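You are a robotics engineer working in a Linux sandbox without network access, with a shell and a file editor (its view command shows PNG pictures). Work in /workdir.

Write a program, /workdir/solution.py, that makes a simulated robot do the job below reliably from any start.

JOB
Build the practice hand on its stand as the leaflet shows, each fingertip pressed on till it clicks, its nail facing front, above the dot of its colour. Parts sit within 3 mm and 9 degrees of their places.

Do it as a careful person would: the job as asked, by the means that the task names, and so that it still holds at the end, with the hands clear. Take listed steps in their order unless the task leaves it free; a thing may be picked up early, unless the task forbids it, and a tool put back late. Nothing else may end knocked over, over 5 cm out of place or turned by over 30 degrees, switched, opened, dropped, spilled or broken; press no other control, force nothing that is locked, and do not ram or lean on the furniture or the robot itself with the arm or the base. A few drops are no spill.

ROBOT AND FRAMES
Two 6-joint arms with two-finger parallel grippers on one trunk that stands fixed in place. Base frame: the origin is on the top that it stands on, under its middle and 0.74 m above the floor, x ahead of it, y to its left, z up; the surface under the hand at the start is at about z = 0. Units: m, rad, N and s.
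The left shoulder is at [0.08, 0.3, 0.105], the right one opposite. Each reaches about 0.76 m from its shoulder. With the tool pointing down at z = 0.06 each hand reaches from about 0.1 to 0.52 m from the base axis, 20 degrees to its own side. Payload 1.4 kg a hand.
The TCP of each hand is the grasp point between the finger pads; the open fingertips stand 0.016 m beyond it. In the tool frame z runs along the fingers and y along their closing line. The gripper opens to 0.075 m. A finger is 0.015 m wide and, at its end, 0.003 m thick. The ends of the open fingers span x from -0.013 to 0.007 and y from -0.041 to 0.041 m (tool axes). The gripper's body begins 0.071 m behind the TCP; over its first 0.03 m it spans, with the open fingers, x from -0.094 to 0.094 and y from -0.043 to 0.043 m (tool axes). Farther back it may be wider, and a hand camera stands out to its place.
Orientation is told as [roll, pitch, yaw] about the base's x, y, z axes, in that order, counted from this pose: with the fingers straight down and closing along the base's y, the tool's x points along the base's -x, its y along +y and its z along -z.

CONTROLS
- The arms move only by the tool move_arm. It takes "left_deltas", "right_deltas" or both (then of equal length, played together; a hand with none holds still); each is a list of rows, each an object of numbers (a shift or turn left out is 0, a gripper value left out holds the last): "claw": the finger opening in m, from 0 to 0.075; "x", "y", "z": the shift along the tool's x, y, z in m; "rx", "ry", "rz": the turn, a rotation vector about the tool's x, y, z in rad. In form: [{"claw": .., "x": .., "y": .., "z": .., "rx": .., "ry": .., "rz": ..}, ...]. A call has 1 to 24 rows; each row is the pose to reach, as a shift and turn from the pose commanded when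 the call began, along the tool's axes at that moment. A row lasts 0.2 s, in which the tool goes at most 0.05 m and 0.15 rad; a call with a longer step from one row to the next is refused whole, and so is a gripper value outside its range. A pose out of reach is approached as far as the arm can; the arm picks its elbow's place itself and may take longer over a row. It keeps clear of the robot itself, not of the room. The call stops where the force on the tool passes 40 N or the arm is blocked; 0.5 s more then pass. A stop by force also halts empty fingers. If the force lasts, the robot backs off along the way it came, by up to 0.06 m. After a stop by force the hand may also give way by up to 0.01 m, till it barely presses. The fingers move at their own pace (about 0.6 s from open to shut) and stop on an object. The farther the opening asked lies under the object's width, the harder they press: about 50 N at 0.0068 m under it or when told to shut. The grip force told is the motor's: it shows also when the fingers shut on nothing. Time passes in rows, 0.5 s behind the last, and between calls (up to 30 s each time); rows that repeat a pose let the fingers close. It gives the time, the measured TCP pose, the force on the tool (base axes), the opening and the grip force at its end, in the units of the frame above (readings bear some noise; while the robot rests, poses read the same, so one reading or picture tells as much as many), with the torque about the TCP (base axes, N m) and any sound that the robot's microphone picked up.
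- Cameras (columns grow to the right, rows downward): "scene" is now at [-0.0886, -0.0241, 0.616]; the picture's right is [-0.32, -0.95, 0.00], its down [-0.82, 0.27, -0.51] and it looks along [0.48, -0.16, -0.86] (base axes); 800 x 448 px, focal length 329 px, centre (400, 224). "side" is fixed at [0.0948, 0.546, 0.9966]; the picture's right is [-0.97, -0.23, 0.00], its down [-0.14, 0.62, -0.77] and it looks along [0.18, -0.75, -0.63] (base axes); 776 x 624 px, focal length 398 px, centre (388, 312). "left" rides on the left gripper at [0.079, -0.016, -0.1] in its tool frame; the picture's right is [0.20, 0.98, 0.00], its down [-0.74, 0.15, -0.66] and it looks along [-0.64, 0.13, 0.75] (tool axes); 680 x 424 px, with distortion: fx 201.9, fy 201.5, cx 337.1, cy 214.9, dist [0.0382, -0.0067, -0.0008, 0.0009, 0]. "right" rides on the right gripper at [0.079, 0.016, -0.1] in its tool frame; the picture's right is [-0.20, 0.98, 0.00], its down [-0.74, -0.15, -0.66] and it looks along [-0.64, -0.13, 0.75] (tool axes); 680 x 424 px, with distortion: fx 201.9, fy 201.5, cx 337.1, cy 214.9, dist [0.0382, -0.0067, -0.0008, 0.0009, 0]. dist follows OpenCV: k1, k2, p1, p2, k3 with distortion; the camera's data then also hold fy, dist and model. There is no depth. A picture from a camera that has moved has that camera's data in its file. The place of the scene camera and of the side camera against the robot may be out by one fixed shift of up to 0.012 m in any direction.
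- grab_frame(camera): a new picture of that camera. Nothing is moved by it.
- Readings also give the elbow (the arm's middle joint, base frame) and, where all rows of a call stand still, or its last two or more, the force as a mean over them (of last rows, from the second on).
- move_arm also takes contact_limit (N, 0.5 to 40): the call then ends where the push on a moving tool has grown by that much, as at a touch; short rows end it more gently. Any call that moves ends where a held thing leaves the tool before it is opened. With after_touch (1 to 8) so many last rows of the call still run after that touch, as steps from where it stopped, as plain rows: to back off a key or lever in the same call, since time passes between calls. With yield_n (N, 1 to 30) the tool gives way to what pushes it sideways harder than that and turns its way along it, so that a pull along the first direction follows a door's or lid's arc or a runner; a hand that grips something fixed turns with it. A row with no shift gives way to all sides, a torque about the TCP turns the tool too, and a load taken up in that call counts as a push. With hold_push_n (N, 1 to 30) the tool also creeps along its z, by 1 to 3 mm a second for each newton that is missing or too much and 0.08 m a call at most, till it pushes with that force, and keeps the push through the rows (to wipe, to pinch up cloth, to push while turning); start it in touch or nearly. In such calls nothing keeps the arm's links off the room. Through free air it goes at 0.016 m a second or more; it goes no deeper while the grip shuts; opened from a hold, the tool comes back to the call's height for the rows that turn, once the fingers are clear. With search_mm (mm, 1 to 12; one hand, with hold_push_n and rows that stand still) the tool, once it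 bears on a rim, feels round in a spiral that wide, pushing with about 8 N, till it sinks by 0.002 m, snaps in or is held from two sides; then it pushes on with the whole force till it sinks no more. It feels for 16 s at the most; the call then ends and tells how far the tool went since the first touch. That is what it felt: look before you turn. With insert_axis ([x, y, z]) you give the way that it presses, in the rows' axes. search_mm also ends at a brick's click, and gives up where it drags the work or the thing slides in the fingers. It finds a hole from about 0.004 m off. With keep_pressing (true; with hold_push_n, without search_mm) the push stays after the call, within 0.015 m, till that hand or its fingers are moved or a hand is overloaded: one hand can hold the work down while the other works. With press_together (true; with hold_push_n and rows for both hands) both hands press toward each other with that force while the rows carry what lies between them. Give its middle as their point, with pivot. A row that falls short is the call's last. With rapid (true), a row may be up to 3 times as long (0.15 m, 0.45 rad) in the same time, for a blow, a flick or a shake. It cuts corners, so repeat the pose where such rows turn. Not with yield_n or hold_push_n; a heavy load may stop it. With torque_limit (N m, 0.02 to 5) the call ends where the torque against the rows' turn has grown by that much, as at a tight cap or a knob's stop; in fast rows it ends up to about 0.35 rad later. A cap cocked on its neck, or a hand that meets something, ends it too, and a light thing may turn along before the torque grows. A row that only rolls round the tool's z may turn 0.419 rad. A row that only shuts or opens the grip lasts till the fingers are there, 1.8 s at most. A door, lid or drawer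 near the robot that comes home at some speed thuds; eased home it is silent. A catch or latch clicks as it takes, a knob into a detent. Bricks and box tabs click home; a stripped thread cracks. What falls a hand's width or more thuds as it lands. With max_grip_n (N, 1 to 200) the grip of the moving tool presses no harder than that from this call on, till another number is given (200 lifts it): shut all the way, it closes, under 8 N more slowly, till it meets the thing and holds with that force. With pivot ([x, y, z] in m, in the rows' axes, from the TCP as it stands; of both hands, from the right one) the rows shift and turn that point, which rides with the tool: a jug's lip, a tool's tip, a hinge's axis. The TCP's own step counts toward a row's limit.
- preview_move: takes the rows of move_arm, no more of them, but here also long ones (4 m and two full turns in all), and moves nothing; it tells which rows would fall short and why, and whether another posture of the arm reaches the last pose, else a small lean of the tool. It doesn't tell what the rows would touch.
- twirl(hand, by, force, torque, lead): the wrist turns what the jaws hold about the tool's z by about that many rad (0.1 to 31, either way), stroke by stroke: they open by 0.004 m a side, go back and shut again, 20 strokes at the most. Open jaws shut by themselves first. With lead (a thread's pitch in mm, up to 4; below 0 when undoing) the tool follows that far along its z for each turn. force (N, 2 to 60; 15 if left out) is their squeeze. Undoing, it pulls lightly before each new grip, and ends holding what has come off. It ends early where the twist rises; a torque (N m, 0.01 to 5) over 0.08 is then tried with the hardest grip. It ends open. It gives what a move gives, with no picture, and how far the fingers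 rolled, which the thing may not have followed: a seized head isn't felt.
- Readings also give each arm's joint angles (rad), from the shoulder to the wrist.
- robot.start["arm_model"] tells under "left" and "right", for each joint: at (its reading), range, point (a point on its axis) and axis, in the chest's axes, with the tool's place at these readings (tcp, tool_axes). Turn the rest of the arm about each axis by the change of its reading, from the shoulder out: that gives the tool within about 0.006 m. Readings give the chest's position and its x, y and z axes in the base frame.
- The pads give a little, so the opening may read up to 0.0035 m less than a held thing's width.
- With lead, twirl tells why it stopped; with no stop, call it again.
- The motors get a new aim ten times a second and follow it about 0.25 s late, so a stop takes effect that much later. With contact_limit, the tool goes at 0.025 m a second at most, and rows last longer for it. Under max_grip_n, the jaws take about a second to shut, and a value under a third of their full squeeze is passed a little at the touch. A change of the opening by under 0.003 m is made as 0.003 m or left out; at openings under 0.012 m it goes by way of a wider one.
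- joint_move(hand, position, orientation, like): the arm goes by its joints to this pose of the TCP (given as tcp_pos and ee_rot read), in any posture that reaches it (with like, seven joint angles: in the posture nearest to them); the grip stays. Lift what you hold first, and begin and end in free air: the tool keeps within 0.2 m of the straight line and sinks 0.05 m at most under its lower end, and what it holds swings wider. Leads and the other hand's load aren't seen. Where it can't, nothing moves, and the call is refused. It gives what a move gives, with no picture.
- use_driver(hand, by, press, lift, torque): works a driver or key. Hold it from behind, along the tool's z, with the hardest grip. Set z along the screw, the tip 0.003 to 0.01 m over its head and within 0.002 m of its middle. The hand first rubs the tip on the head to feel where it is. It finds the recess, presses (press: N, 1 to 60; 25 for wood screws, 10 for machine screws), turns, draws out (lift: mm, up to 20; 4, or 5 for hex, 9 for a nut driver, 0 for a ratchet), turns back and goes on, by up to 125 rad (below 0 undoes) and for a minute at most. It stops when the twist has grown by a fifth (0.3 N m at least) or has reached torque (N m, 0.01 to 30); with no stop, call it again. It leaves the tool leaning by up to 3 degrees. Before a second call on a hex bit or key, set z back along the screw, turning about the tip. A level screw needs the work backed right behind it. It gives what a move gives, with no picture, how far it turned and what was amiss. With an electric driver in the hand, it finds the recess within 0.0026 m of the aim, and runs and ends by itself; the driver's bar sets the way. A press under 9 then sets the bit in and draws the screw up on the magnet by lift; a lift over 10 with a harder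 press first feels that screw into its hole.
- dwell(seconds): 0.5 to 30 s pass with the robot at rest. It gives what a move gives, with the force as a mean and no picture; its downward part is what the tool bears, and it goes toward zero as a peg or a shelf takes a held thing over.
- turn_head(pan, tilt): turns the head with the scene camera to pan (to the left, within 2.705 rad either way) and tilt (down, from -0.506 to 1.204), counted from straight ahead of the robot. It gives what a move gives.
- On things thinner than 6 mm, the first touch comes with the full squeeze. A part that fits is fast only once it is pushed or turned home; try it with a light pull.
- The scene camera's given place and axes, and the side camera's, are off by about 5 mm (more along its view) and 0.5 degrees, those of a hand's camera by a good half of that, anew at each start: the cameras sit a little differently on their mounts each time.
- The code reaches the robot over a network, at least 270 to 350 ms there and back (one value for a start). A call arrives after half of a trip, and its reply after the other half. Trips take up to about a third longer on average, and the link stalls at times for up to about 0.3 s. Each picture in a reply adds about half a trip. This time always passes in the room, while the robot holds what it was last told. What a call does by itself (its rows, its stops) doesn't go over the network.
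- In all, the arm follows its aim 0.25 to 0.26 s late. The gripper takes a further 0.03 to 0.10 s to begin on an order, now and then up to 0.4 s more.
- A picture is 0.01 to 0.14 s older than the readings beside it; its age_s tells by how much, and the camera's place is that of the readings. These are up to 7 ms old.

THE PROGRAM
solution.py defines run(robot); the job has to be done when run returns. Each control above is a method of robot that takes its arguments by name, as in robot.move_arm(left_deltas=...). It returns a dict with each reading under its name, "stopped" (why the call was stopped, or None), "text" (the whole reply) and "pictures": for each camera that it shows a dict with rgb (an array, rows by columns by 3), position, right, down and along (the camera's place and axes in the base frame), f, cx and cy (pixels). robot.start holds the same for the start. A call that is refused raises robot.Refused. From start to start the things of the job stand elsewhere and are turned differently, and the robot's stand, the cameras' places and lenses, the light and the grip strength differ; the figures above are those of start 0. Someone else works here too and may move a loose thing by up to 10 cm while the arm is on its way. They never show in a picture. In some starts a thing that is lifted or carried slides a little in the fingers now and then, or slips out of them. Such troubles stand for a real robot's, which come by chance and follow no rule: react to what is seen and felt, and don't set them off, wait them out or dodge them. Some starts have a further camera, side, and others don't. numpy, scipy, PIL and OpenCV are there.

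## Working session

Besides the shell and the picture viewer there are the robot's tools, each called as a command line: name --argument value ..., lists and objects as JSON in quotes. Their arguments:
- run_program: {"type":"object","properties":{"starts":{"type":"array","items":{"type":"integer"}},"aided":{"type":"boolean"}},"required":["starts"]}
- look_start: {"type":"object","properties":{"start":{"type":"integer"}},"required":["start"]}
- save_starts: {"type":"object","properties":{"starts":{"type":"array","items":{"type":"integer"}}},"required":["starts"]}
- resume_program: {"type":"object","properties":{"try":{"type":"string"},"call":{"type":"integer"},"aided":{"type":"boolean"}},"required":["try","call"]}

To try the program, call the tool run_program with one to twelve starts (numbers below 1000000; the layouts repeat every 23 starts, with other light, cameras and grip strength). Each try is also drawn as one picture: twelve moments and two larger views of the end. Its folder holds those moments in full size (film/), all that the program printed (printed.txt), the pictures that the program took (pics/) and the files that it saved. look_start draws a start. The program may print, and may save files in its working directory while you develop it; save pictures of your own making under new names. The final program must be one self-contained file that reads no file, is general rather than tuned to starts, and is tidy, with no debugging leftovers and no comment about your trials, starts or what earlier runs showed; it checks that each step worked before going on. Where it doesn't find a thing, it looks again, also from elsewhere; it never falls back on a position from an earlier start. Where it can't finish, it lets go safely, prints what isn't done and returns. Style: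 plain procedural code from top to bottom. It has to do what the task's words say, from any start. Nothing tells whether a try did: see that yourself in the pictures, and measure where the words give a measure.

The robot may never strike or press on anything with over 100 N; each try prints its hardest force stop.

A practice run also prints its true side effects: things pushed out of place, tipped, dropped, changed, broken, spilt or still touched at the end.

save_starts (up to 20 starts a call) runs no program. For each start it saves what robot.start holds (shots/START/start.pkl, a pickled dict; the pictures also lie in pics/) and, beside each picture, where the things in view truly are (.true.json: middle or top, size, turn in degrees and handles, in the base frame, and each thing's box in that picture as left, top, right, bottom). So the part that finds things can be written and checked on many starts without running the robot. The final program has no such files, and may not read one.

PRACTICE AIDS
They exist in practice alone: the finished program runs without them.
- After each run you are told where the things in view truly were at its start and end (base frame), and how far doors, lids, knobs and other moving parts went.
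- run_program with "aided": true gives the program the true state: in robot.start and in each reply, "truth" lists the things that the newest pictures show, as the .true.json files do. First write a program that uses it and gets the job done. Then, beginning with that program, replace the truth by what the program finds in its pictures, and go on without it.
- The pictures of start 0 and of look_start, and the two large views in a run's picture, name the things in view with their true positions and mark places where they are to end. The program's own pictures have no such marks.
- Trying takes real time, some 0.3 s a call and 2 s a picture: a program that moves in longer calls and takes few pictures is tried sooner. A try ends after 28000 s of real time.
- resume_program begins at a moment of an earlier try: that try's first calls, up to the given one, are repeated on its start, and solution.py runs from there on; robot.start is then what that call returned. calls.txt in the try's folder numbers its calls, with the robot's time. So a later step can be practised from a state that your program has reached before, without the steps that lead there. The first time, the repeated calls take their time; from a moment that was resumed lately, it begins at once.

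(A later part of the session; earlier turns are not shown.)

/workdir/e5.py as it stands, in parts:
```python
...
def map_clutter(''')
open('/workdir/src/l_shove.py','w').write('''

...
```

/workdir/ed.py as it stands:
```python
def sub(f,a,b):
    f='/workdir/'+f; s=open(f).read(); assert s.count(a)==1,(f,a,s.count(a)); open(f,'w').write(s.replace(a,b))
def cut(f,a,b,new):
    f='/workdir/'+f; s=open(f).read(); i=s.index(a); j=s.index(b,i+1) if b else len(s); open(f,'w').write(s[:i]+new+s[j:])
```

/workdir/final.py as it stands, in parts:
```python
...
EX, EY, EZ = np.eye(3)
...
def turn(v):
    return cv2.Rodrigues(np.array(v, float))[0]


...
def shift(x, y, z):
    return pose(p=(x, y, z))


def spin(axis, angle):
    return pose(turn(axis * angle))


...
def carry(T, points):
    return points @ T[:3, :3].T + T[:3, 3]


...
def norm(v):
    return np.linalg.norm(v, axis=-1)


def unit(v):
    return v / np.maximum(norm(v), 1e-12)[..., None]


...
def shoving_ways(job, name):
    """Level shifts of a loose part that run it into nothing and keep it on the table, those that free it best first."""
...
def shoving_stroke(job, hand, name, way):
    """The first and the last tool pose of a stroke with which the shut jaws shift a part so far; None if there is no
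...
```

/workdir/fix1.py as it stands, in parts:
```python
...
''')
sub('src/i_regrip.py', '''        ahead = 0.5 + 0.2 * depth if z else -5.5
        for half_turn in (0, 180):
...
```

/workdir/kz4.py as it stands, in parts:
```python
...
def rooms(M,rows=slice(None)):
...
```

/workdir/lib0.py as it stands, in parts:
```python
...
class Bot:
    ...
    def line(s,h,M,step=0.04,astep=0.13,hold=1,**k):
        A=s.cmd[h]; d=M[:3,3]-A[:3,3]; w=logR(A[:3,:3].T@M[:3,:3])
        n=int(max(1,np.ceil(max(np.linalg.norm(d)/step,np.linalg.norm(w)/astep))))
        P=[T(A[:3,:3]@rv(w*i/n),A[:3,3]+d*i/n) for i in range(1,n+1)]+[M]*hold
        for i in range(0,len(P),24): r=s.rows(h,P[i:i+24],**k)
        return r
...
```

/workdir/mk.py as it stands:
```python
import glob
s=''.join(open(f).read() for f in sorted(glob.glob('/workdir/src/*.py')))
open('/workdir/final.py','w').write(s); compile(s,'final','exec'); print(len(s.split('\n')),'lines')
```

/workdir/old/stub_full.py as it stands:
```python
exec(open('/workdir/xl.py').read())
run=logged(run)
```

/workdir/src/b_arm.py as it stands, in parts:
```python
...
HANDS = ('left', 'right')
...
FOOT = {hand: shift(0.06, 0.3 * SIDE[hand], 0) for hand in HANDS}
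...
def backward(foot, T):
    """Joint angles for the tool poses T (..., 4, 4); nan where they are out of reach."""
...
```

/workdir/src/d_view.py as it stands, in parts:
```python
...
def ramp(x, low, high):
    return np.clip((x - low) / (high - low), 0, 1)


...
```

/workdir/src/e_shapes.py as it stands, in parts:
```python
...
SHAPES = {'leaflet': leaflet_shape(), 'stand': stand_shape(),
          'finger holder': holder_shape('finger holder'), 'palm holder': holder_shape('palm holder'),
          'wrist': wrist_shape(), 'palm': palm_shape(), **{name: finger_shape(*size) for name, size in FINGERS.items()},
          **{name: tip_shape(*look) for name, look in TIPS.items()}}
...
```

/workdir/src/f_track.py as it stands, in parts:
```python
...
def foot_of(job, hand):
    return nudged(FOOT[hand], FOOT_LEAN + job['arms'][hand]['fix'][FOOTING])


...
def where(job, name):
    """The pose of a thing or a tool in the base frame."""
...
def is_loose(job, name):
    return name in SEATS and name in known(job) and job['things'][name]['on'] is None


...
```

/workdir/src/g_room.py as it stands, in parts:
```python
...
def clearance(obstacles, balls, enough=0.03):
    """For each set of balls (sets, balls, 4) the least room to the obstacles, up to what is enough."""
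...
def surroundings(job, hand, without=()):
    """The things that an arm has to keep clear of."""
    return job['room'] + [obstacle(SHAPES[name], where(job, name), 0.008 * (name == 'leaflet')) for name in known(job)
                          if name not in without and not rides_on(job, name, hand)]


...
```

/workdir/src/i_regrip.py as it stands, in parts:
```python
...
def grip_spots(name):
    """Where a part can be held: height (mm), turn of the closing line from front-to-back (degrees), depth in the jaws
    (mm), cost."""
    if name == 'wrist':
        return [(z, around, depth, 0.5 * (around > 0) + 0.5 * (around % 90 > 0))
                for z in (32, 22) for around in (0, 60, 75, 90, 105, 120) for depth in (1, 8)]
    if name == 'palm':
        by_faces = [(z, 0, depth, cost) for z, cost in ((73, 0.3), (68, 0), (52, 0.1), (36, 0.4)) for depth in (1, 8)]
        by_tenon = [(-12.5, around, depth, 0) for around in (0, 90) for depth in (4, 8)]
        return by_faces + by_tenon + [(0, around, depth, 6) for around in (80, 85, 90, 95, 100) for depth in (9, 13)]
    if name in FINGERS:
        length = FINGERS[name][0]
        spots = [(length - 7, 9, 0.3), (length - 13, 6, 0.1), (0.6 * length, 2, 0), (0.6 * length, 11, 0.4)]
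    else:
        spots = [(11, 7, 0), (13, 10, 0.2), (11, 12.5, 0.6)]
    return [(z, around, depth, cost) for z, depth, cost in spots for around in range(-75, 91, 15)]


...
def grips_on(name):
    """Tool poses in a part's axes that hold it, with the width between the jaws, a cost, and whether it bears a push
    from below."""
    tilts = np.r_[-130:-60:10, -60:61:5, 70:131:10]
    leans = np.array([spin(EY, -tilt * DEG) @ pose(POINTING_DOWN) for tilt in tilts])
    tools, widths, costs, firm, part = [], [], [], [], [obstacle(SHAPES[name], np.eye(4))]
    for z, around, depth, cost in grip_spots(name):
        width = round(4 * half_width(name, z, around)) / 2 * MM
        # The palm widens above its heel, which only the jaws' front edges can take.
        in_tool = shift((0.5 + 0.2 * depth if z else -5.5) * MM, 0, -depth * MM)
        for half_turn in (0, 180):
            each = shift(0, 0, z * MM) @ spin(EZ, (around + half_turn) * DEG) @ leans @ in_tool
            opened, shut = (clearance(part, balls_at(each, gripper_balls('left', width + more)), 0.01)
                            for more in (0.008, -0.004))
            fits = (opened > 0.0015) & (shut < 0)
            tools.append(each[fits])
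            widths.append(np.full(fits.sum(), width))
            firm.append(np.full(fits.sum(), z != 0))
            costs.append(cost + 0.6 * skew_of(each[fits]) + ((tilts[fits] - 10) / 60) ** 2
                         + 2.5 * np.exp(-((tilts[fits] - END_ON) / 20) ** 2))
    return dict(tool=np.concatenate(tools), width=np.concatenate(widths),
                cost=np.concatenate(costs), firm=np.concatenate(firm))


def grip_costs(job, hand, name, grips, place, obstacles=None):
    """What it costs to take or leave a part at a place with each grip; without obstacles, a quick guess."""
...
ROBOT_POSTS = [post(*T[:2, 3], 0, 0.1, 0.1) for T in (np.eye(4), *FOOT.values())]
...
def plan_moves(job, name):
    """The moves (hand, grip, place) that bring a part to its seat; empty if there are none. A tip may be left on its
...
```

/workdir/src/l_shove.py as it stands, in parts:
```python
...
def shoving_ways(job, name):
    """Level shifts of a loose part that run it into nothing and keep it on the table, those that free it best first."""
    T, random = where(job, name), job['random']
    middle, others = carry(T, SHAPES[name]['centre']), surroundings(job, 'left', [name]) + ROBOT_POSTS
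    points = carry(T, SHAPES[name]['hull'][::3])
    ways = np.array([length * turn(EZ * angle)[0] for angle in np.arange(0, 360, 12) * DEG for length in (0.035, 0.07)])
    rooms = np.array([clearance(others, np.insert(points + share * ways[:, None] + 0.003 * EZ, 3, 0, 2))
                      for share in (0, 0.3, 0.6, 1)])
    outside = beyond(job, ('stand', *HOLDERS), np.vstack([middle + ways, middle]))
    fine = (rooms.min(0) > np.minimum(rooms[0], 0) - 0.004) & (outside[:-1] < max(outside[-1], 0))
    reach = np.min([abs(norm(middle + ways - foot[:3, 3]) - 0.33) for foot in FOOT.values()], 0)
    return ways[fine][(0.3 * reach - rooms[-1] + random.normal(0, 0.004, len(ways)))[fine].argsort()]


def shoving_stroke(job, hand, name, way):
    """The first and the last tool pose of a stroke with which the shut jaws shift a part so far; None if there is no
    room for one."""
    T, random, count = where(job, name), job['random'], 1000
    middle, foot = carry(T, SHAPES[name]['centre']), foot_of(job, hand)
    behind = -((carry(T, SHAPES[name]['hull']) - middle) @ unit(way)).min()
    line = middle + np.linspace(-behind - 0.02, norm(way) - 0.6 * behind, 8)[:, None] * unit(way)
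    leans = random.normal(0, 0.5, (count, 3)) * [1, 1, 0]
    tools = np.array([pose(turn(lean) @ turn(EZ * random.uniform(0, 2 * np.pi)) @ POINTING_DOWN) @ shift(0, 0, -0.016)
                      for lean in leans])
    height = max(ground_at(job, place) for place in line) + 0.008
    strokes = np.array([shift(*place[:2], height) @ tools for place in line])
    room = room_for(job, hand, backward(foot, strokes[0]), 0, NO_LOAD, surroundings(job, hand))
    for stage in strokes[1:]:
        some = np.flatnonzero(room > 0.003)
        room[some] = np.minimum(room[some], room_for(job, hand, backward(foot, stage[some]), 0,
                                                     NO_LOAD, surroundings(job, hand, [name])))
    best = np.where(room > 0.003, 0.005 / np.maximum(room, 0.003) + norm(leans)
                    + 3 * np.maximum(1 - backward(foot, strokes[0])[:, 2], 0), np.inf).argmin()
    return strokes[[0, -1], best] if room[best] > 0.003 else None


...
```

```bash
cd /workdir && export OMP_NUM_THREADS=1 OPENBLAS_NUM_THREADS=1 && cat > t65.py <<'EOF'
"how often has a displaced loose part no plan?  t65.py N RUN..."
exec(open('dv.py').read())
def first_cp(run):
    for f in sorted(glob.glob(f'runs/{run}/cp_*.pkl'),key=lambda f:int(f.split('_')[-1][:-4])):
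        job,more=pickle.load(open(f,'rb'))
        if 'move' in more: return job
N=int(sys.argv[1])
for run in sys.argv[2:]:
    job0=first_cp(run); rnd=np.random.default_rng(1)
    for name in [n for n in ('wrist',) if is_loose(job0,n)]:
        T=where(job0,name); c=carry(T,SHAPES[name]['centre']); print('##',run,name,c,'axis',T[:3,2])
        k=0
        while k<N:
            job=deepcopy(job0); d=turn(EZ*rnd.uniform(0,6.3))[0]*rnd.uniform(.04,.1); a=rnd.uniform(-.4,.4)
            S=shift(*(c+d))@spin(EZ,a)@shift(*-c)@T
            if clearance(surroundings(job,'left',[name])+ROBOT_POSTS,np.c_[carry(S,SHAPES[name]['hull']),np.zeros(len(SHAPES[name]['hull']))][None])[0]<0.003: continue
            k+=1; job['things'][name]['pose']=S; t=time.time(); P=plan_moves(job,name)
            print('  r %.3f'%min(norm((c+d-F[:3,3])[:2]) for F in FOOT.values()),(c+d)[:2],'NONE' if not P else ' > '.join('%s t%.0f p%.0f %s'%(h[0],np.degrees(np.arctan2(-g['tool'][2,0],-g['tool'][2,2])),np.degrees(np.arctan2(-g['tool'][0,1],g['tool'][1,1])),'S' if p['final'] else 'sock' if p['socket'] else 'up' if p['seat'][2,2]>.9 else 'lie') for h,g,p in P),'%.0fs'%(time.time()-t),flush=True)
EOF
(python3 t65.py 14 052_start200 > o1.txt 2>&1 &) ; python3 t65.py 14 048_start153 > o2.txt 2>&1; sleep 20; cat o1.txt o2.txt
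```

```text
## 052_start200 wrist [ 0.644 -0.322  0.02 ] axis [ 0.97   0.229 -0.084]
  r 0.640 [ 0.7   -0.304] NONE 7s
  r 0.616 [ 0.675 -0.265] NONE 8s
  r 0.669 [ 0.728 -0.336] NONE 8s
  r 0.665 [ 0.725 -0.303] NONE 7s
  r 0.600 [ 0.658 -0.246] NONE 9s
  r 0.655 [ 0.713 -0.339] NONE 7s
  r 0.658 [ 0.716 -0.352] NONE 8s
  r 0.538 [ 0.598 -0.29 ] r t130 p90 lie > r t55 p90 up > r t25 p-0 S 5s
## 048_start153 wrist [ 0.667 -0.368  0.031] axis [0.068 0.103 0.992]
  r 0.665 [ 0.723 -0.35 ] r t60 p-105 up > r t25 p180 S 2s
  r 0.638 [ 0.698 -0.311] r t55 p-90 up > r t25 p180 S 2s
  r 0.696 [ 0.751 -0.382] NONE 4s
  r 0.690 [ 0.749 -0.349] NONE 4s
  r 0.621 [ 0.681 -0.292] r t55 p-90 up > r t25 p180 S 2s
  r 0.682 [ 0.737 -0.385] NONE 5s
  r 0.687 [ 0.74  -0.398] NONE 5s
  r 0.620 [ 0.68  -0.318] r t55 p-90 up > r t25 p180 S 2s
  r 0.668 [ 0.728 -0.298] r t60 p-90 up > r t25 p180 S 2s
  r 0.592 [ 0.651 -0.279] r t50 p-90 up > r t25 p180 S 2s
  r 0.658 [ 0.715 -0.357] r t60 p-120 up > r t25 p180 S 2s
  r 0.660 [ 0.719 -0.328] r t60 p-120 up > r t25 p180 S 2s
  r 0.691 [ 0.747 -0.38 ] NONE 5s
  r 0.652 [ 0.711 -0.286] r t60 p-105 up > r t25 p180 S 2s
```

```bash
cd /workdir && export OMP_NUM_THREADS=1 OPENBLAS_NUM_THREADS=1 && cat > t66.py <<'EOF'
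"which shove is chosen for a displaced far part?  t66.py N RUN..."
exec(open('dv.py').read())
def first_cp(run):
    for f in sorted(glob.glob(f'runs/{run}/cp_*.pkl'),key=lambda f:int(f.split('_')[-1][:-4])):
        job,more=pickle.load(open(f,'rb'))
        if 'move' in more: return job
N=int(sys.argv[1])
for run in sys.argv[2:]:
    job0=first_cp(run); rnd=np.random.default_rng(1); name='wrist'
    T=where(job0,name); c=carry(T,SHAPES[name]['centre']); k=0
    while k<N:
        job=deepcopy(job0); d=turn(EZ*rnd.uniform(0,6.3))[0]*rnd.uniform(.04,.1); a=rnd.uniform(-.4,.4)
        S=shift(*(c+d))@spin(EZ,a)@shift(*-c)@T
        if clearance(surroundings(job,'left',[name])+ROBOT_POSTS,np.c_[carry(S,SHAPES[name]['hull']),np.zeros(len(SHAPES[name]['hull']))][None])[0]<0.003: continue
        k+=1; job['things'][name]['pose']=S; job['random']=np.random.default_rng(k); t=time.time()
        strokes=((i,hand,way,shoving_stroke(job,hand,name,way)) for i,way in enumerate(shoving_ways(job,name)) for hand in HANDS)
        i,hand,way,stroke=next((e for e in strokes if e[3] is not None),[None]*4)
        r=lambda p:min(norm((p-F[:3,3])[:2]) for F in FOOT.values())
        print('  r %.3f'%r(c+d),'NONE' if hand is None else '-> %.3f way#%d lean %.0f q %s'%(r(c+d+way),i,np.degrees(np.arccos(-stroke[0][2,2])),backward(foot_of(job,hand),stroke[0]).round(2)),'%.1fs'%(time.time()-t),flush=True)
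EOF
(python3 t66.py 12 052_start200 > o1.txt 2>&1 &) ; python3 t66.py 12 048_start153 > o2.txt 2>&1; sleep 10; cat o1.txt; echo; cat o2.txt
```

```text
  r 0.640 -> 0.595 way#4 lean 48 q [-0.16  1.11  0.87  0.35 -0.11  1.12] 0.5s
  r 0.616 -> 0.555 way#5 lean 49 q [-0.13  1.13  0.84  0.38 -0.33  1.13] 0.5s
  r 0.669 -> 0.654 way#12 lean 55 q [0.03 1.1  0.92 0.18 0.21 0.9 ] 1.4s
  r 0.665 -> 0.620 way#8 lean 56 q [-0.12  1.11  0.95  0.11  0.02  1.11] 0.7s
  r 0.600 -> 0.549 way#3 lean 44 q [-0.08  1.01  0.99  0.4  -0.19  0.94] 0.4s
  r 0.655 -> 0.607 way#3 lean 50 q [-0.19  1.17  0.75  0.36 -0.06    r 0.603 [ 0.66  -0.363] NONE 10s
  r 0.646 [ 0.705 -0.252] NONE 9s
  r 0.572 [ 0.628 -0.233] r t130 p90 lie > r t55 p90 up > r t25 p-0 S 6s
  0.87  0.03  1.66] 0.3s
  r 0.644 -> 0.660 way#8 lean 35 q [-0.02  0.87  1.22  0.44 -0.04 -1.83] 0.9s
  r 0.597 -> 0.530 way#1 lean 44 q [-0.11  1.19  0.64  0.61 -0.32  0.84] 0.2s
  r 0.603 -> 0.553 way#0 lean 43 q [-0.24  1.01  0.95  0.45 -0.09  0.76] 0.1s
  r 0.646 -> 0.595 way#6 lean 50 q [-0.06  1.17  0.75  0.37 -0.11  1.02] 0.8s

  r 0.665 -> 0.685 way#10 lean 38 q [0.02 0.98 1.02 0.57 0.3  2.  ] 1.1s
  r 0.638 -> 0.615 way#5 lean 48 q [-0.21  1.23  0.66  0.48 -0.34  1.21] 0.6s
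  r 0.696 -> 0.697 way#8 lean 53 q [-0.02  1.15  0.82  0.31  0.33  1.39] 1.3s
  r 0.690 -> 0.690 way#8 lean 44 q [ 0.07  1.27  0.52  0.6   0.   -1.5 ] 1.1s
  r 0.621 -> 0.577 way#3 lean 44 q [-0.16  1.18  0.65  0.59 -0.25  0.88] 0.5s
  r 0.682 -> 0.691 way#5 lean 44 q [ 0.07  1.1   0.91  0.39  0.19 -1.8 ] 0.8s
  r 0.687 -> 0.689 way#4 lean 49 q [-0.05  1.07  0.98  0.25 -0.16 -1.61] 0.5s
  r 0.620 -> 0.564 way#0 lean 51 q [-0.22  1.16  0.79  0.39 -0.4   0.99] 0.1s
  r 0.668 -> 0.686 way#20 lean 40 q [ 0.13  1.01  0.97  0.49 -0.04 -1.45] 1.8s
  r 0.592 -> 0.538 way#2 lean 41 q [-0.17  1.2   0.61  0.74 -0.4   1.  ] 0.2s
  r 0.658 -> 0.678 way#12 lean 39 q [-0.02  0.91  1.16  0.43  0.22  1.81] 0.9s
  r 0.660 -> 0.673 way#12 lean 45 q [ 0.12  0.95  1.17  0.26  0.08 -1.47] 0.8s
```

```bash
cd /workdir && export OMP_NUM_THREADS=1 OPENBLAS_NUM_THREADS=1 && cp -r src old/src_054 && cat > fix2.py <<'EOF'
from ed import sub
sub('src/l_shove.py', '''    leans = random.normal(0, 0.5, (count, 3)) * [1, 1, 0]
''', '''    out = line[0] - foot[:3, 3]
    far = ramp(norm(out), 0.45, 0.75)
    leans = random.normal(1.15 * far * unit(np.cross(out, EZ)), 0.5 - 0.3 * far, (count, 3)) * [1, 1, 0]
''')
sub('src/l_shove.py', '''(0.3 * reach - rooms[-1]''','''(1.2 * reach ** 2 - rooms[-1]''')
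EOF
python3 fix2.py; (python3 t66.py 12 052_start200 > o1.txt 2>&1 &) ; python3 t66.py 12 048_start153 > o2.txt 2>&1; sleep 5; cat o1.txt; echo; cat o2.txt
```

```text
  r 0.640 -> 0.584 way#1 lean 56 q [-0.16  1.07  1.03  0.09 -0.16  1.07] 0.3s
  r 0.616 -> 0.555 way#4 lean 53 q [-0.13  1.08  0.99  0.21 -0.33  1.02] 0.6s
  r 0.669 -> 0.654 way#17 lean 51 q [ 0.06  1.07  1.03  0.17 -0.08 -1.66] 2.3s
  r 0.665 -> 0.620 way#7 lean 55 q [-0.16  1.17  0.83  0.2  -0.14  1.14] 1.1s
  r 0.600 -> 0.534 way#2 lean 45 q [-0.1   1.22  0.63  0.61 -0.39  1.01] 0.4s
  r 0.655 -> 0.597 way#2 lean 54 q [-0.19  1.22  0.68  0.32 -0.13  0.89] 0.4s
  r 0.658 -> 0.634 way#10 lean 53 q [-0.21  1.19  0.73  0.32 -0.14  0.75] 1.5s
  r 0.538 -> 0.516 way#0 lean 24 q [-0.14  0.85  1.16  0.73 -0.03  1.67] 0.3s
  r 0.644 -> 0.646 way#8 lean 35 q [-0.05  0.98  0.99  0.6  -0.21 -1.91] 1.4s
  r 0.597 -> 0.530 way#1 lean 46 q [-0.13  1.13  0.79  0.5  -0.35  0.99] 0.3s
  r 0.603 -> 0.553 way#0 lean 47 q [-0.28  0.96  1.14  0.26 -0.21  1.12] 0.2s
  r 0.646 -> 0.586 way#4 lean 56 q [-0.11  1.24  0.73  0.26 -0.37  1.12] 0.7s

  r 0.665 -> 0.651 way#13 lean 58 q [ 0.13  1.13  0.98  0.05  0.31 -1.32] 1.9s
  r 0.638 -> 0.593 way#3 lean 48 q [-0.2   1.2   0.7   0.46 -0.28  1.1 ] 0.5s
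  r 0.696 -> 0.700 way#12 lean 47 q [-0.05  1.17  0.76  0.44 -0.26 -1.78] 1.6s
  r 0.690 -> 0.690 way#14 lean 53 q [ 0.04  1.1   0.95  0.19 -0.12 -1.36] 1.9s
  r 0.621 -> 0.577 way#4 lean 49 q [-0.17  1.04  1.04  0.25 -0.26  1.23] 0.8s
  r 0.682 -> 0.669 way#14 lean 47 q [-0.    1.2   0.72  0.4  -0.02 -1.68] 2.4s
  r 0.687 -> 0.678 way#10 lean 45 q [ 0.01  1.29  0.51  0.57  0.06 -1.5 ] 1.6s
  r 0.620 -> 0.574 way#1 lean 50 q [-0.19  0.98  1.15  0.16 -0.16  1.33] 0.4s
  r 0.668 -> 0.686 way#23 lean 40 q [ 0.12  0.99  1.02  0.46 -0.06 -1.6 ] 3.3s
  r 0.592 -> 0.538 way#2 lean 46 q [-0.17  1.01  1.03  0.39 -0.36  1.1 ] 0.5s
  r 0.658 -> 0.644 way#12 lean 48 q [ 0.05  1.07  0.96  0.28  0.01 -1.53] 1.9s
  r 0.660 -> 0.644 way#16 lean 57 q [ 0.13  1.08  1.06  0.04  0.19 -1.23] 2.5s
```

```bash
cd /workdir && export OMP_NUM_THREADS=1 OPENBLAS_NUM_THREADS=1 && sed -i "s/job0=first_cp(run);/job0=first_cp(run); job0['clutter'][:,78:]=0;/" t65.py t66.py && (python3 t66.py 12 052_start200 > o1.txt 2>&1 &) ; python3 t66.py 12 048_start153 > o2.txt 2>&1; sleep 5; cat o1.txt; echo; cat o2.txt; python3 t65.py 14 048_start153
```

```text
  r 0.640 -> 0.584 way#1 lean 56 q [-0.16  1.07  1.03  0.09 -0.16  1.07] 0.4s
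  r 0.616 -> 0.555 way#4 lean 53 q [-0.13  1.08  0.99  0.21 -0.33  1.02] 0.8s
  r 0.669 -> 0.621 way#3 lean 57 q [-0.18  1.17  0.83  0.17 -0.06  0.91] 0.8s
  r 0.665 -> 0.610 way#5 lean 62 q [-0.16  1.17  0.93 -0.01 -0.19  1.08] 0.8s
  r 0.600 -> 0.534 way#2 lean 45 q [-0.1   1.22  0.63  0.61 -0.39  1.01] 0.5s
  r 0.655 -> 0.597 way#2 lean 54 q [-0.19  1.22  0.68  0.32 -0.13  0.89] 0.4s
  r 0.658 -> 0.634 way#10 lean 53 q [-0.21  1.19  0.73  0.32 -0.14  0.75] 1.5s
  r 0.538 -> 0.516 way#0 lean 24 q [-0.14  0.85  1.16  0.73 -0.03  1.67] 0.3s
  r 0.644 -> 0.646 way#8 lean 35 q [-0.05  0.98  0.99  0.6  -0.21 -1.91] 1.3s
  r 0.597 -> 0.530 way#1 lean 46 q [-0.13  1.13  0.79  0.5  -0.35  0.99] 0.3s
  r 0.603 -> 0.553 way#0 lean 47 q [-0.28  0.96  1.14  0.26 -0.21  1.12] 0.2s
  r 0.646 -> 0.586 way#4 lean 56 q [-0.11  1.24  0.73  0.26 -0.37  1.12] 0.8s

  r 0.665 -> 0.639 way#9 lean 58 q [ 0.14  1.35  0.54  0.33  0.44 -1.23] 1.5s
  r 0.638 -> 0.593 way#3 lean 48 q [-0.2   1.2   0.7   0.46 -0.28  1.1 ] 0.6s
  r 0.696 -> 0.700 way#12 lean 47 q [-0.05  1.17  0.76  0.44 -0.26 -1.78] 1.7s
  r 0.690 -> 0.690 way#14 lean 56 q [ 0.11  1.12  0.99  0.08  0.18 -1.39] 1.9s
  r 0.621 -> 0.577 way#4 lean 49 q [-0.17  1.04  1.04  0.25 -0.26  1.23] 0.7s
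  r 0.682 -> 0.669 way#14 lean 47 q [-0.    1.2   0.72  0.4  -0.02 -1.68] 2.1s
  r 0.687 -> 0.678 way#10 lean 45 q [ 0.01  1.29  0.51  0.57  0.06 -1.5 ] 1.5s
  r 0.620 -> 0.574 way#1 lean 50 q [-0.19  0.98  1.15  0.16 -0.16  1.33] 0.3s
  r 0.668 -> 0.645 way#11 lean 61 q [ 0.23  1.3   0.68  0.18  0.47 -1.2 ] 1.7s
  r 0.592 -> 0.538 way#2 lean 46 q [-0.17  1.01  1.03  0.39 -0.36  1.1 ] 0.5s
  r 0.658 -> 0.632 way#11 lean 61 q [ 0.14  1.3   0.67  0.22  0.53 -1.22] 1.7s
  r 0.660 -> 0.638 way#15 lean 56 q [ 0.14  1.13  0.96  0.1   0.25 -1.39] 2.2s
## 048_start153 wrist [ 0.667 -0.368  0.031] axis [0.068 0.103 0.992]
  r 0.665 [ 0.723 -0.35 ] r t60 p-105 up > r t25 p180 S 2s
  r 0.638 [ 0.698 -0.311] r t55 p-90 up > r t25 p180 S 2s
  r 0.696 [ 0.751 -0.382] NONE 4s
  r 0.690 [ 0.749 -0.349] NONE 4s
  r 0.621 [ 0.681 -0.292] r t55 p-90 up > r t25 p180 S 2s
  r 0.682 [ 0.737 -0.385] NONE 5s
  r 0.687 [ 0.74  -0.398] NONE 5s
  r 0.620 [ 0.68  -0.318] r t55 p-90 up > r t25 p180 S 2s
  r 0.668 [ 0.728 -0.298] r t60 p-90 up > r t25 p180 S 2s
  r 0.592 [ 0.651 -0.279] r t50 p-90 up > r t25 p180 S 2s
  r 0.658 [ 0.715 -0.357] r t60 p-120 up > r t25 p180 S 2s
  r 0.660 [ 0.719 -0.328] r t60 p-120 up > r t25 p180 S 1s
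  r 0.691 [ 0.747 -0.38 ] NONE 4s
  r 0.652 [ 0.711 -0.286] r t60 p-105 up > r t25 p180 S 2s
```

```bash
cd /workdir && export OMP_NUM_THREADS=1 OPENBLAS_NUM_THREADS=1 && cat > t67.py <<'EOF'
"farthest radius at which each kind of grip can take the wrist"
exec(open('dv.py').read())
src=open('src/i_regrip.py').read()
src=src.replace("np.r_[-130:-60:10, -60:61:5, 70:131:10]","np.r_[-130:-60:10, -60:76:5, 80:131:10,135:156:5]").replace("for z in (32, 22) for around in (0, 60, 75, 90, 105, 120) for depth in (1, 8)]","for z in (36, 32, 22, 12) for around in (0, 60, 75, 90, 105, 120) for depth in (1, 8, 12)]")
exec(src)
def first_cp(run):
    for f in sorted(glob.glob(f'runs/{run}/cp_*.pkl'),key=lambda f:int(f.split('_')[-1][:-4])):
        job,more=pickle.load(open(f,'rb'))
        if 'move' in more: return job
for run in ('048_start153','052_start200'):
    job=first_cp(run); job['clutter'][:,78:]=0; name='wrist'; T=where(job,name); c=carry(T,SHAPES[name]['centre']); g=grips_on(name); best=np.zeros(len(g['cost']))
    for r in np.arange(.56,.76,.005):
        for a in (-.2,-.1,0,.1,.2):
            S=shift(.06+r,-.33,c[2])@spin(EZ,a)@shift(*-c)@T
            k=grip_costs(job,'right',name,g,dict(on=None,seat=S,socket=False,final=False),surroundings(job,'right',[name]))
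            best[np.isfinite(k)]=r
    print(run); tl=np.degrees(np.arctan2(-g['tool'][:,2,0],-g['tool'][:,2,2])).round()
    for t in np.unique(tl[best>0]):
        k=np.flatnonzero(tl==t); k=k[best[k].argsort()[::-1][:4]]
        print('  t%.0f'%t,' | '.join('%.3f p%.0f %s'%(best[i],np.degrees(np.arctan2(-g['tool'][i,0,1],g['tool'][i,1,1])),(g['tool'][i,:3,3]*1e3).round()) for i in k))
EOF
python3 t67.py
```

```text
048_start153
  t-55 0.580 p120 [-4.  7. 45.] | 0.580 p120 [-4.  7. 41.] | 0.570 p120 [-3.  5. 42.] | 0.000 p-60 [ 4. -7. 21.]
  t-50 0.610 p120 [-4.  6. 42.] | 0.610 p120 [-4.  6. 32.] | 0.605 p120 [-2.  4. 43.] | 0.605 p120 [-2.  4. 39.]
  t-45 0.605 p120 [-3.  6. 23.] | 0.600 p120 [-2.  4. 29.] | 0.600 p120 [-0.  0. 23.] | 0.600 p120 [-3.  6. 33.]
  t-40 0.590 p120 [-3.  5. 23.] | 0.590 p120 [-2.  3. 19.] | 0.590 p120 [-0.  0. 23.] | 0.590 p120 [-3.  5. 33.]
  t-35 0.580 p120 [-2.  4. 23.] | 0.580 p120 [-1.  2. 20.] | 0.580 p120 [-0.  0. 13.] | 0.580 p120 [-0.  0. 23.]
  t-30 0.570 p120 [-2.  3. 24.] | 0.570 p120 [-1.  2. 20.] | 0.570 p120 [ 0. -0. 13.] | 0.565 p120 [-2.  3. 34.]
  t-25 0.560 p120 [ 0. -0. 13.] | 0.000 p-60 [ 1. -2. 24.] | 0.000 p-60 [ 1. -1. 20.] | 0.000 p120 [-1.  2. 24.]
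  t30 0.560 p-120 [ 4.  7. 21.] | 0.560 p-120 [ 3.  5. 18.] | 0.560 p-105 [ 2.  6. 18.] | 0.560 p-105 [ 2.  8. 21.]
  t35 0.585 p-120 [ 5.  8. 20.] | 0.585 p-120 [ 3.  5. 17.] | 0.585 p-105 [ 2.  6. 17.] | 0.585 p-105 [ 2.  9. 20.]
  t40 0.610 p-120 [ 5.  9. 19.] | 0.610 p-105 [ 3. 10. 19.] | 0.605 p-105 [ 3. 10. 29.] | 0.605 p-120 [ 3.  6. 27.]
  t45 0.630 p-120 [ 5.  9. 18.] | 0.630 p-120 [ 4.  6. 16.] | 0.630 p-105 [ 2.  7. 16.] | 0.630 p-120 [ 5.  9. 28.]
  t50 0.655 p-120 [ 6. 10. 17.] | 0.655 p-105 [ 3. 11. 17.] | 0.650 p-105 [ 2.  7. 16.] | 0.650 p-105 [ 3. 11. 27.]
  t55 0.675 p-120 [ 6. 10. 17.] | 0.670 p-120 [ 6. 10. 37.] | 0.670 p-120 [ 6. 10. 27.] | 0.670 p-105 [ 3. 11. 27.]
  t60 0.690 p-120 [ 6. 10. 35.] | 0.690 p-120 [ 6. 10. 39.] | 0.690 p-105 [ 3. 11. 25.] | 0.690 p-120 [ 6. 10. 25.]
  t65 0.705 p-105 [ 3. 12. 34.] | 0.705 p-120 [ 6. 10. 38.] | 0.705 p-120 [ 4.  7. 37.] | 0.705 p-105 [ 3. 12. 38.]
  t70 0.565 p-75 [-3. 12. 37.] | 0.560 p-75 [-2.  8. 37.] | 0.000 p-60 [-6. 11. 13.] | 0.000 p120 [  6. -11.  13.]
052_start200
  t120 0.590 p75 [-2. -9.  3.] | 0.585 p75 [-2. -6.  6.] | 0.580 p75 [-2. -9. 13.] | 0.570 p75 [-2. -9. 23.]
  t130 0.630 p75 [-2. -7.  2.] | 0.625 p75 [-1. -5.  5.] | 0.620 p75 [-2. -7. 12.] | 0.610 p90 [-0. -7.  2.]
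  t135 0.650 p75 [-2. -6.  1.] | 0.645 p75 [-1. -4.  5.] | 0.640 p75 [-2. -6. 11.] | 0.635 p90 [-0. -6.  1.]
  t140 0.655 p105 [ 1. -5.  1.] | 0.655 p90 [-0. -5.  1.] | 0.650 p105 [ 1. -3.  5.] | 0.645 p105 [ 1. -5. 11.]
  t145 0.675 p105 [ 1. -4.  1.] | 0.565 p90 [-0. -5.  1.] | 0.565 p90 [-0. -3.  4.] | 0.565 p75 [-1. -4.  1.]
```

```bash
cd /workdir && export OMP_NUM_THREADS=1 OPENBLAS_NUM_THREADS=1 && cat > fix3.py <<'EOF'
from ed import sub
sub('src/i_regrip.py', "np.r_[-130:-60:10, -60:61:5, 70:131:10]", "np.r_[-130:-60:10, -60:70:5, 70:130:10, 130:141:5]")
sub('src/i_regrip.py', '''        return [(z, around, depth, 0.5 * (around > 0) + 0.5 * (around % 90 > 0))
                for z in (32, 22) for around in (0, 60, 75, 90, 105, 120) for depth in (1, 8)]
''', '''        spots = [(32, 1, 0), (32, 8, 0), (32, 12, 2), (22, 1, 0), (22, 8, 0), (12, 12, 3)]
        return [(z, around, depth, cost + 0.5 * (around > 0) + 0.5 * (around % 90 > 0))
                for z, depth, cost in spots for around in (0, 60, 75, 90, 105, 120)]
''')
EOF
python3 fix3.py; (python3 t65.py 14 052_start200 > o1.txt 2>&1 &) ; python3 t65.py 14 048_start153 > o2.txt 2>&1; sleep 75; cat o1.txt o2.txt
```

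```text
## 052_start200 wrist [ 0.644 -0.322  0.02 ] axis [ 0.97   0.229 -0.084]
  r 0.640 [ 0.7   -0.304] r t135 p75 lie > r t55 p90 up > r t25 p-0 S 11s
  r 0.616 [ 0.675 -0.265] r t140 p90 lie > r t65 p90 up > r t25 p-0 S 8s
  r 0.669 [ 0.728 -0.336] NONE 11s
  r 0.665 [ 0.725 -0.303] NONE 12s
  r 0.600 [ 0.658 -0.246] r t135 p90 lie > r t65 p90 up > r t25 p-0 S 9s
  r 0.655 [ 0.713 -0.339] NONE 12s
  r 0.658 [ 0.716 -0.352] NONE 11s
  r 0.538 [ 0.598 -0.29 ] r t130 p90 lie > r t55 p90 up > r t25 p-0 S 6s
  r 0.644 [ 0.697 -0.393] r t135 p75 lie > r t55 p90 up > r t25 p-0 S 10s
  r 0.597 [ 0.656 -0.272] r t135 p90 lie > r t65 p90 up > r t25 p-0 S 9s
  r 0.603 [ 0.66  -0.363] r t130 p75 lie > r t55 p90 up > r t25 p-0 S 9s
  r 0.646 [ 0.705 -0.252] r t140 p90 lie > r t65 p90 up > r t25 p-0 S 10s
  r 0.572 [ 0.628 -0.233] r t130 p90 lie > r t55 p90 up > r t25 p-0 S 8s
## 048_start153 wrist [ 0.667 -0.368  0.031] axis [0.068 0.103 0.992]
  r 0.665 [ 0.723 -0.35 ] r t60 p-105 up > r t25 p180 S 3s
  r 0.638 [ 0.698 -0.311] r t55 p-90 up > r t25 p180 S 3s
  r 0.696 [ 0.751 -0.382] NONE 7s
  r 0.690 [ 0.749 -0.349] NONE 6s
  r 0.621 [ 0.681 -0.292] r t55 p-90 up > r t25 p180 S 2s
  r 0.682 [ 0.737 -0.385] r t60 p-120 up > r t25 p180 S 4s
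  r 0.687 [ 0.74  -0.398] NONE 7s
  r 0.620 [ 0.68  -0.318] r t55 p-90 up > r t25 p180 S 2s
  r 0.668 [ 0.728 -0.298] r t60 p-90 up > r t25 p180 S 2s
  r 0.592 [ 0.651 -0.279] r t50 p-90 up > r t25 p180 S 2s
  r 0.658 [ 0.715 -0.357] r t60 p-120 up > r t25 p180 S 2s
  r 0.660 [ 0.719 -0.328] r t60 p-120 up > r t25 p180 S 2s
  r 0.691 [ 0.747 -0.38 ] NONE 7s
  r 0.652 [ 0.711 -0.286] r t60 p-105 up > r t25 p180 S 2s
```

```bash
cd /workdir && python3 mk.py && python3 lint.py && diff old/final_053.py final.py; cp old/stub_full.py solution.py; pgrep -fa "t6[0-9].py"; free -m | head -2
```

```text
2453 lines
unused ['run']
twice []
try_guesses unused locals {'count'}
keys never read ['claw']
longest [120, 120, 120, 120, 120, 120, 120, 120]
["        print(f'Trouble in {step.__name__}: {trouble}.')", "        print('The practice hand is built.')", "        print('Not done: ' + (', '.join(name for name in SEATS if name not in job['done']) or 'parking the arms') + '.')"]
1351,1352c1351,1353
<         return [(z, around, depth, 0.5 * (around > 0) + 0.5 * (around % 90 > 0))
<                 for z in (32, 22) for around in (0, 60, 75, 90, 105, 120) for depth in (1, 8)]
---
>         spots = [(32, 1, 0), (32, 8, 0), (32, 12, 2), (22, 1, 0), (22, 8, 0), (12, 12, 3)]
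>         return [(z, around, depth, cost + 0.5 * (around > 0) + 0.5 * (around % 90 > 0))
>                 for z, depth, cost in spots for around in (0, 60, 75, 90, 105, 120)]
1373c1374
<     tilts = np.r_[-130:-60:10, -60:61:5, 70:131:10]
---
>     tilts = np.r_[-130:-60:10, -60:70:5, 70:130:10, 130:141:5]
2266c2267
<     return ways[fine][(0.3 * reach - rooms[-1] + random.normal(0, 0.004, len(ways)))[fine].argsort()]
---
>     return ways[fine][(1.2 * reach ** 2 - rooms[-1] + random.normal(0, 0.004, len(ways)))[fine].argsort()]
2276c2277,2279
<     leans = random.normal(0, 0.5, (count, 3)) * [1, 1, 0]
---
>     out = line[0] - foot[:3, 3]
>     far = ramp(norm(out), 0.45, 0.75)
>     leans = random.normal(1.15 * far * unit(np.cross(out, EZ)), 0.5 - 0.3 * far, (count, 3)) * [1, 1, 0]
               total        used        free      shared  buff/cache   available
Mem:            3984         372        3636          13         199        3612
```

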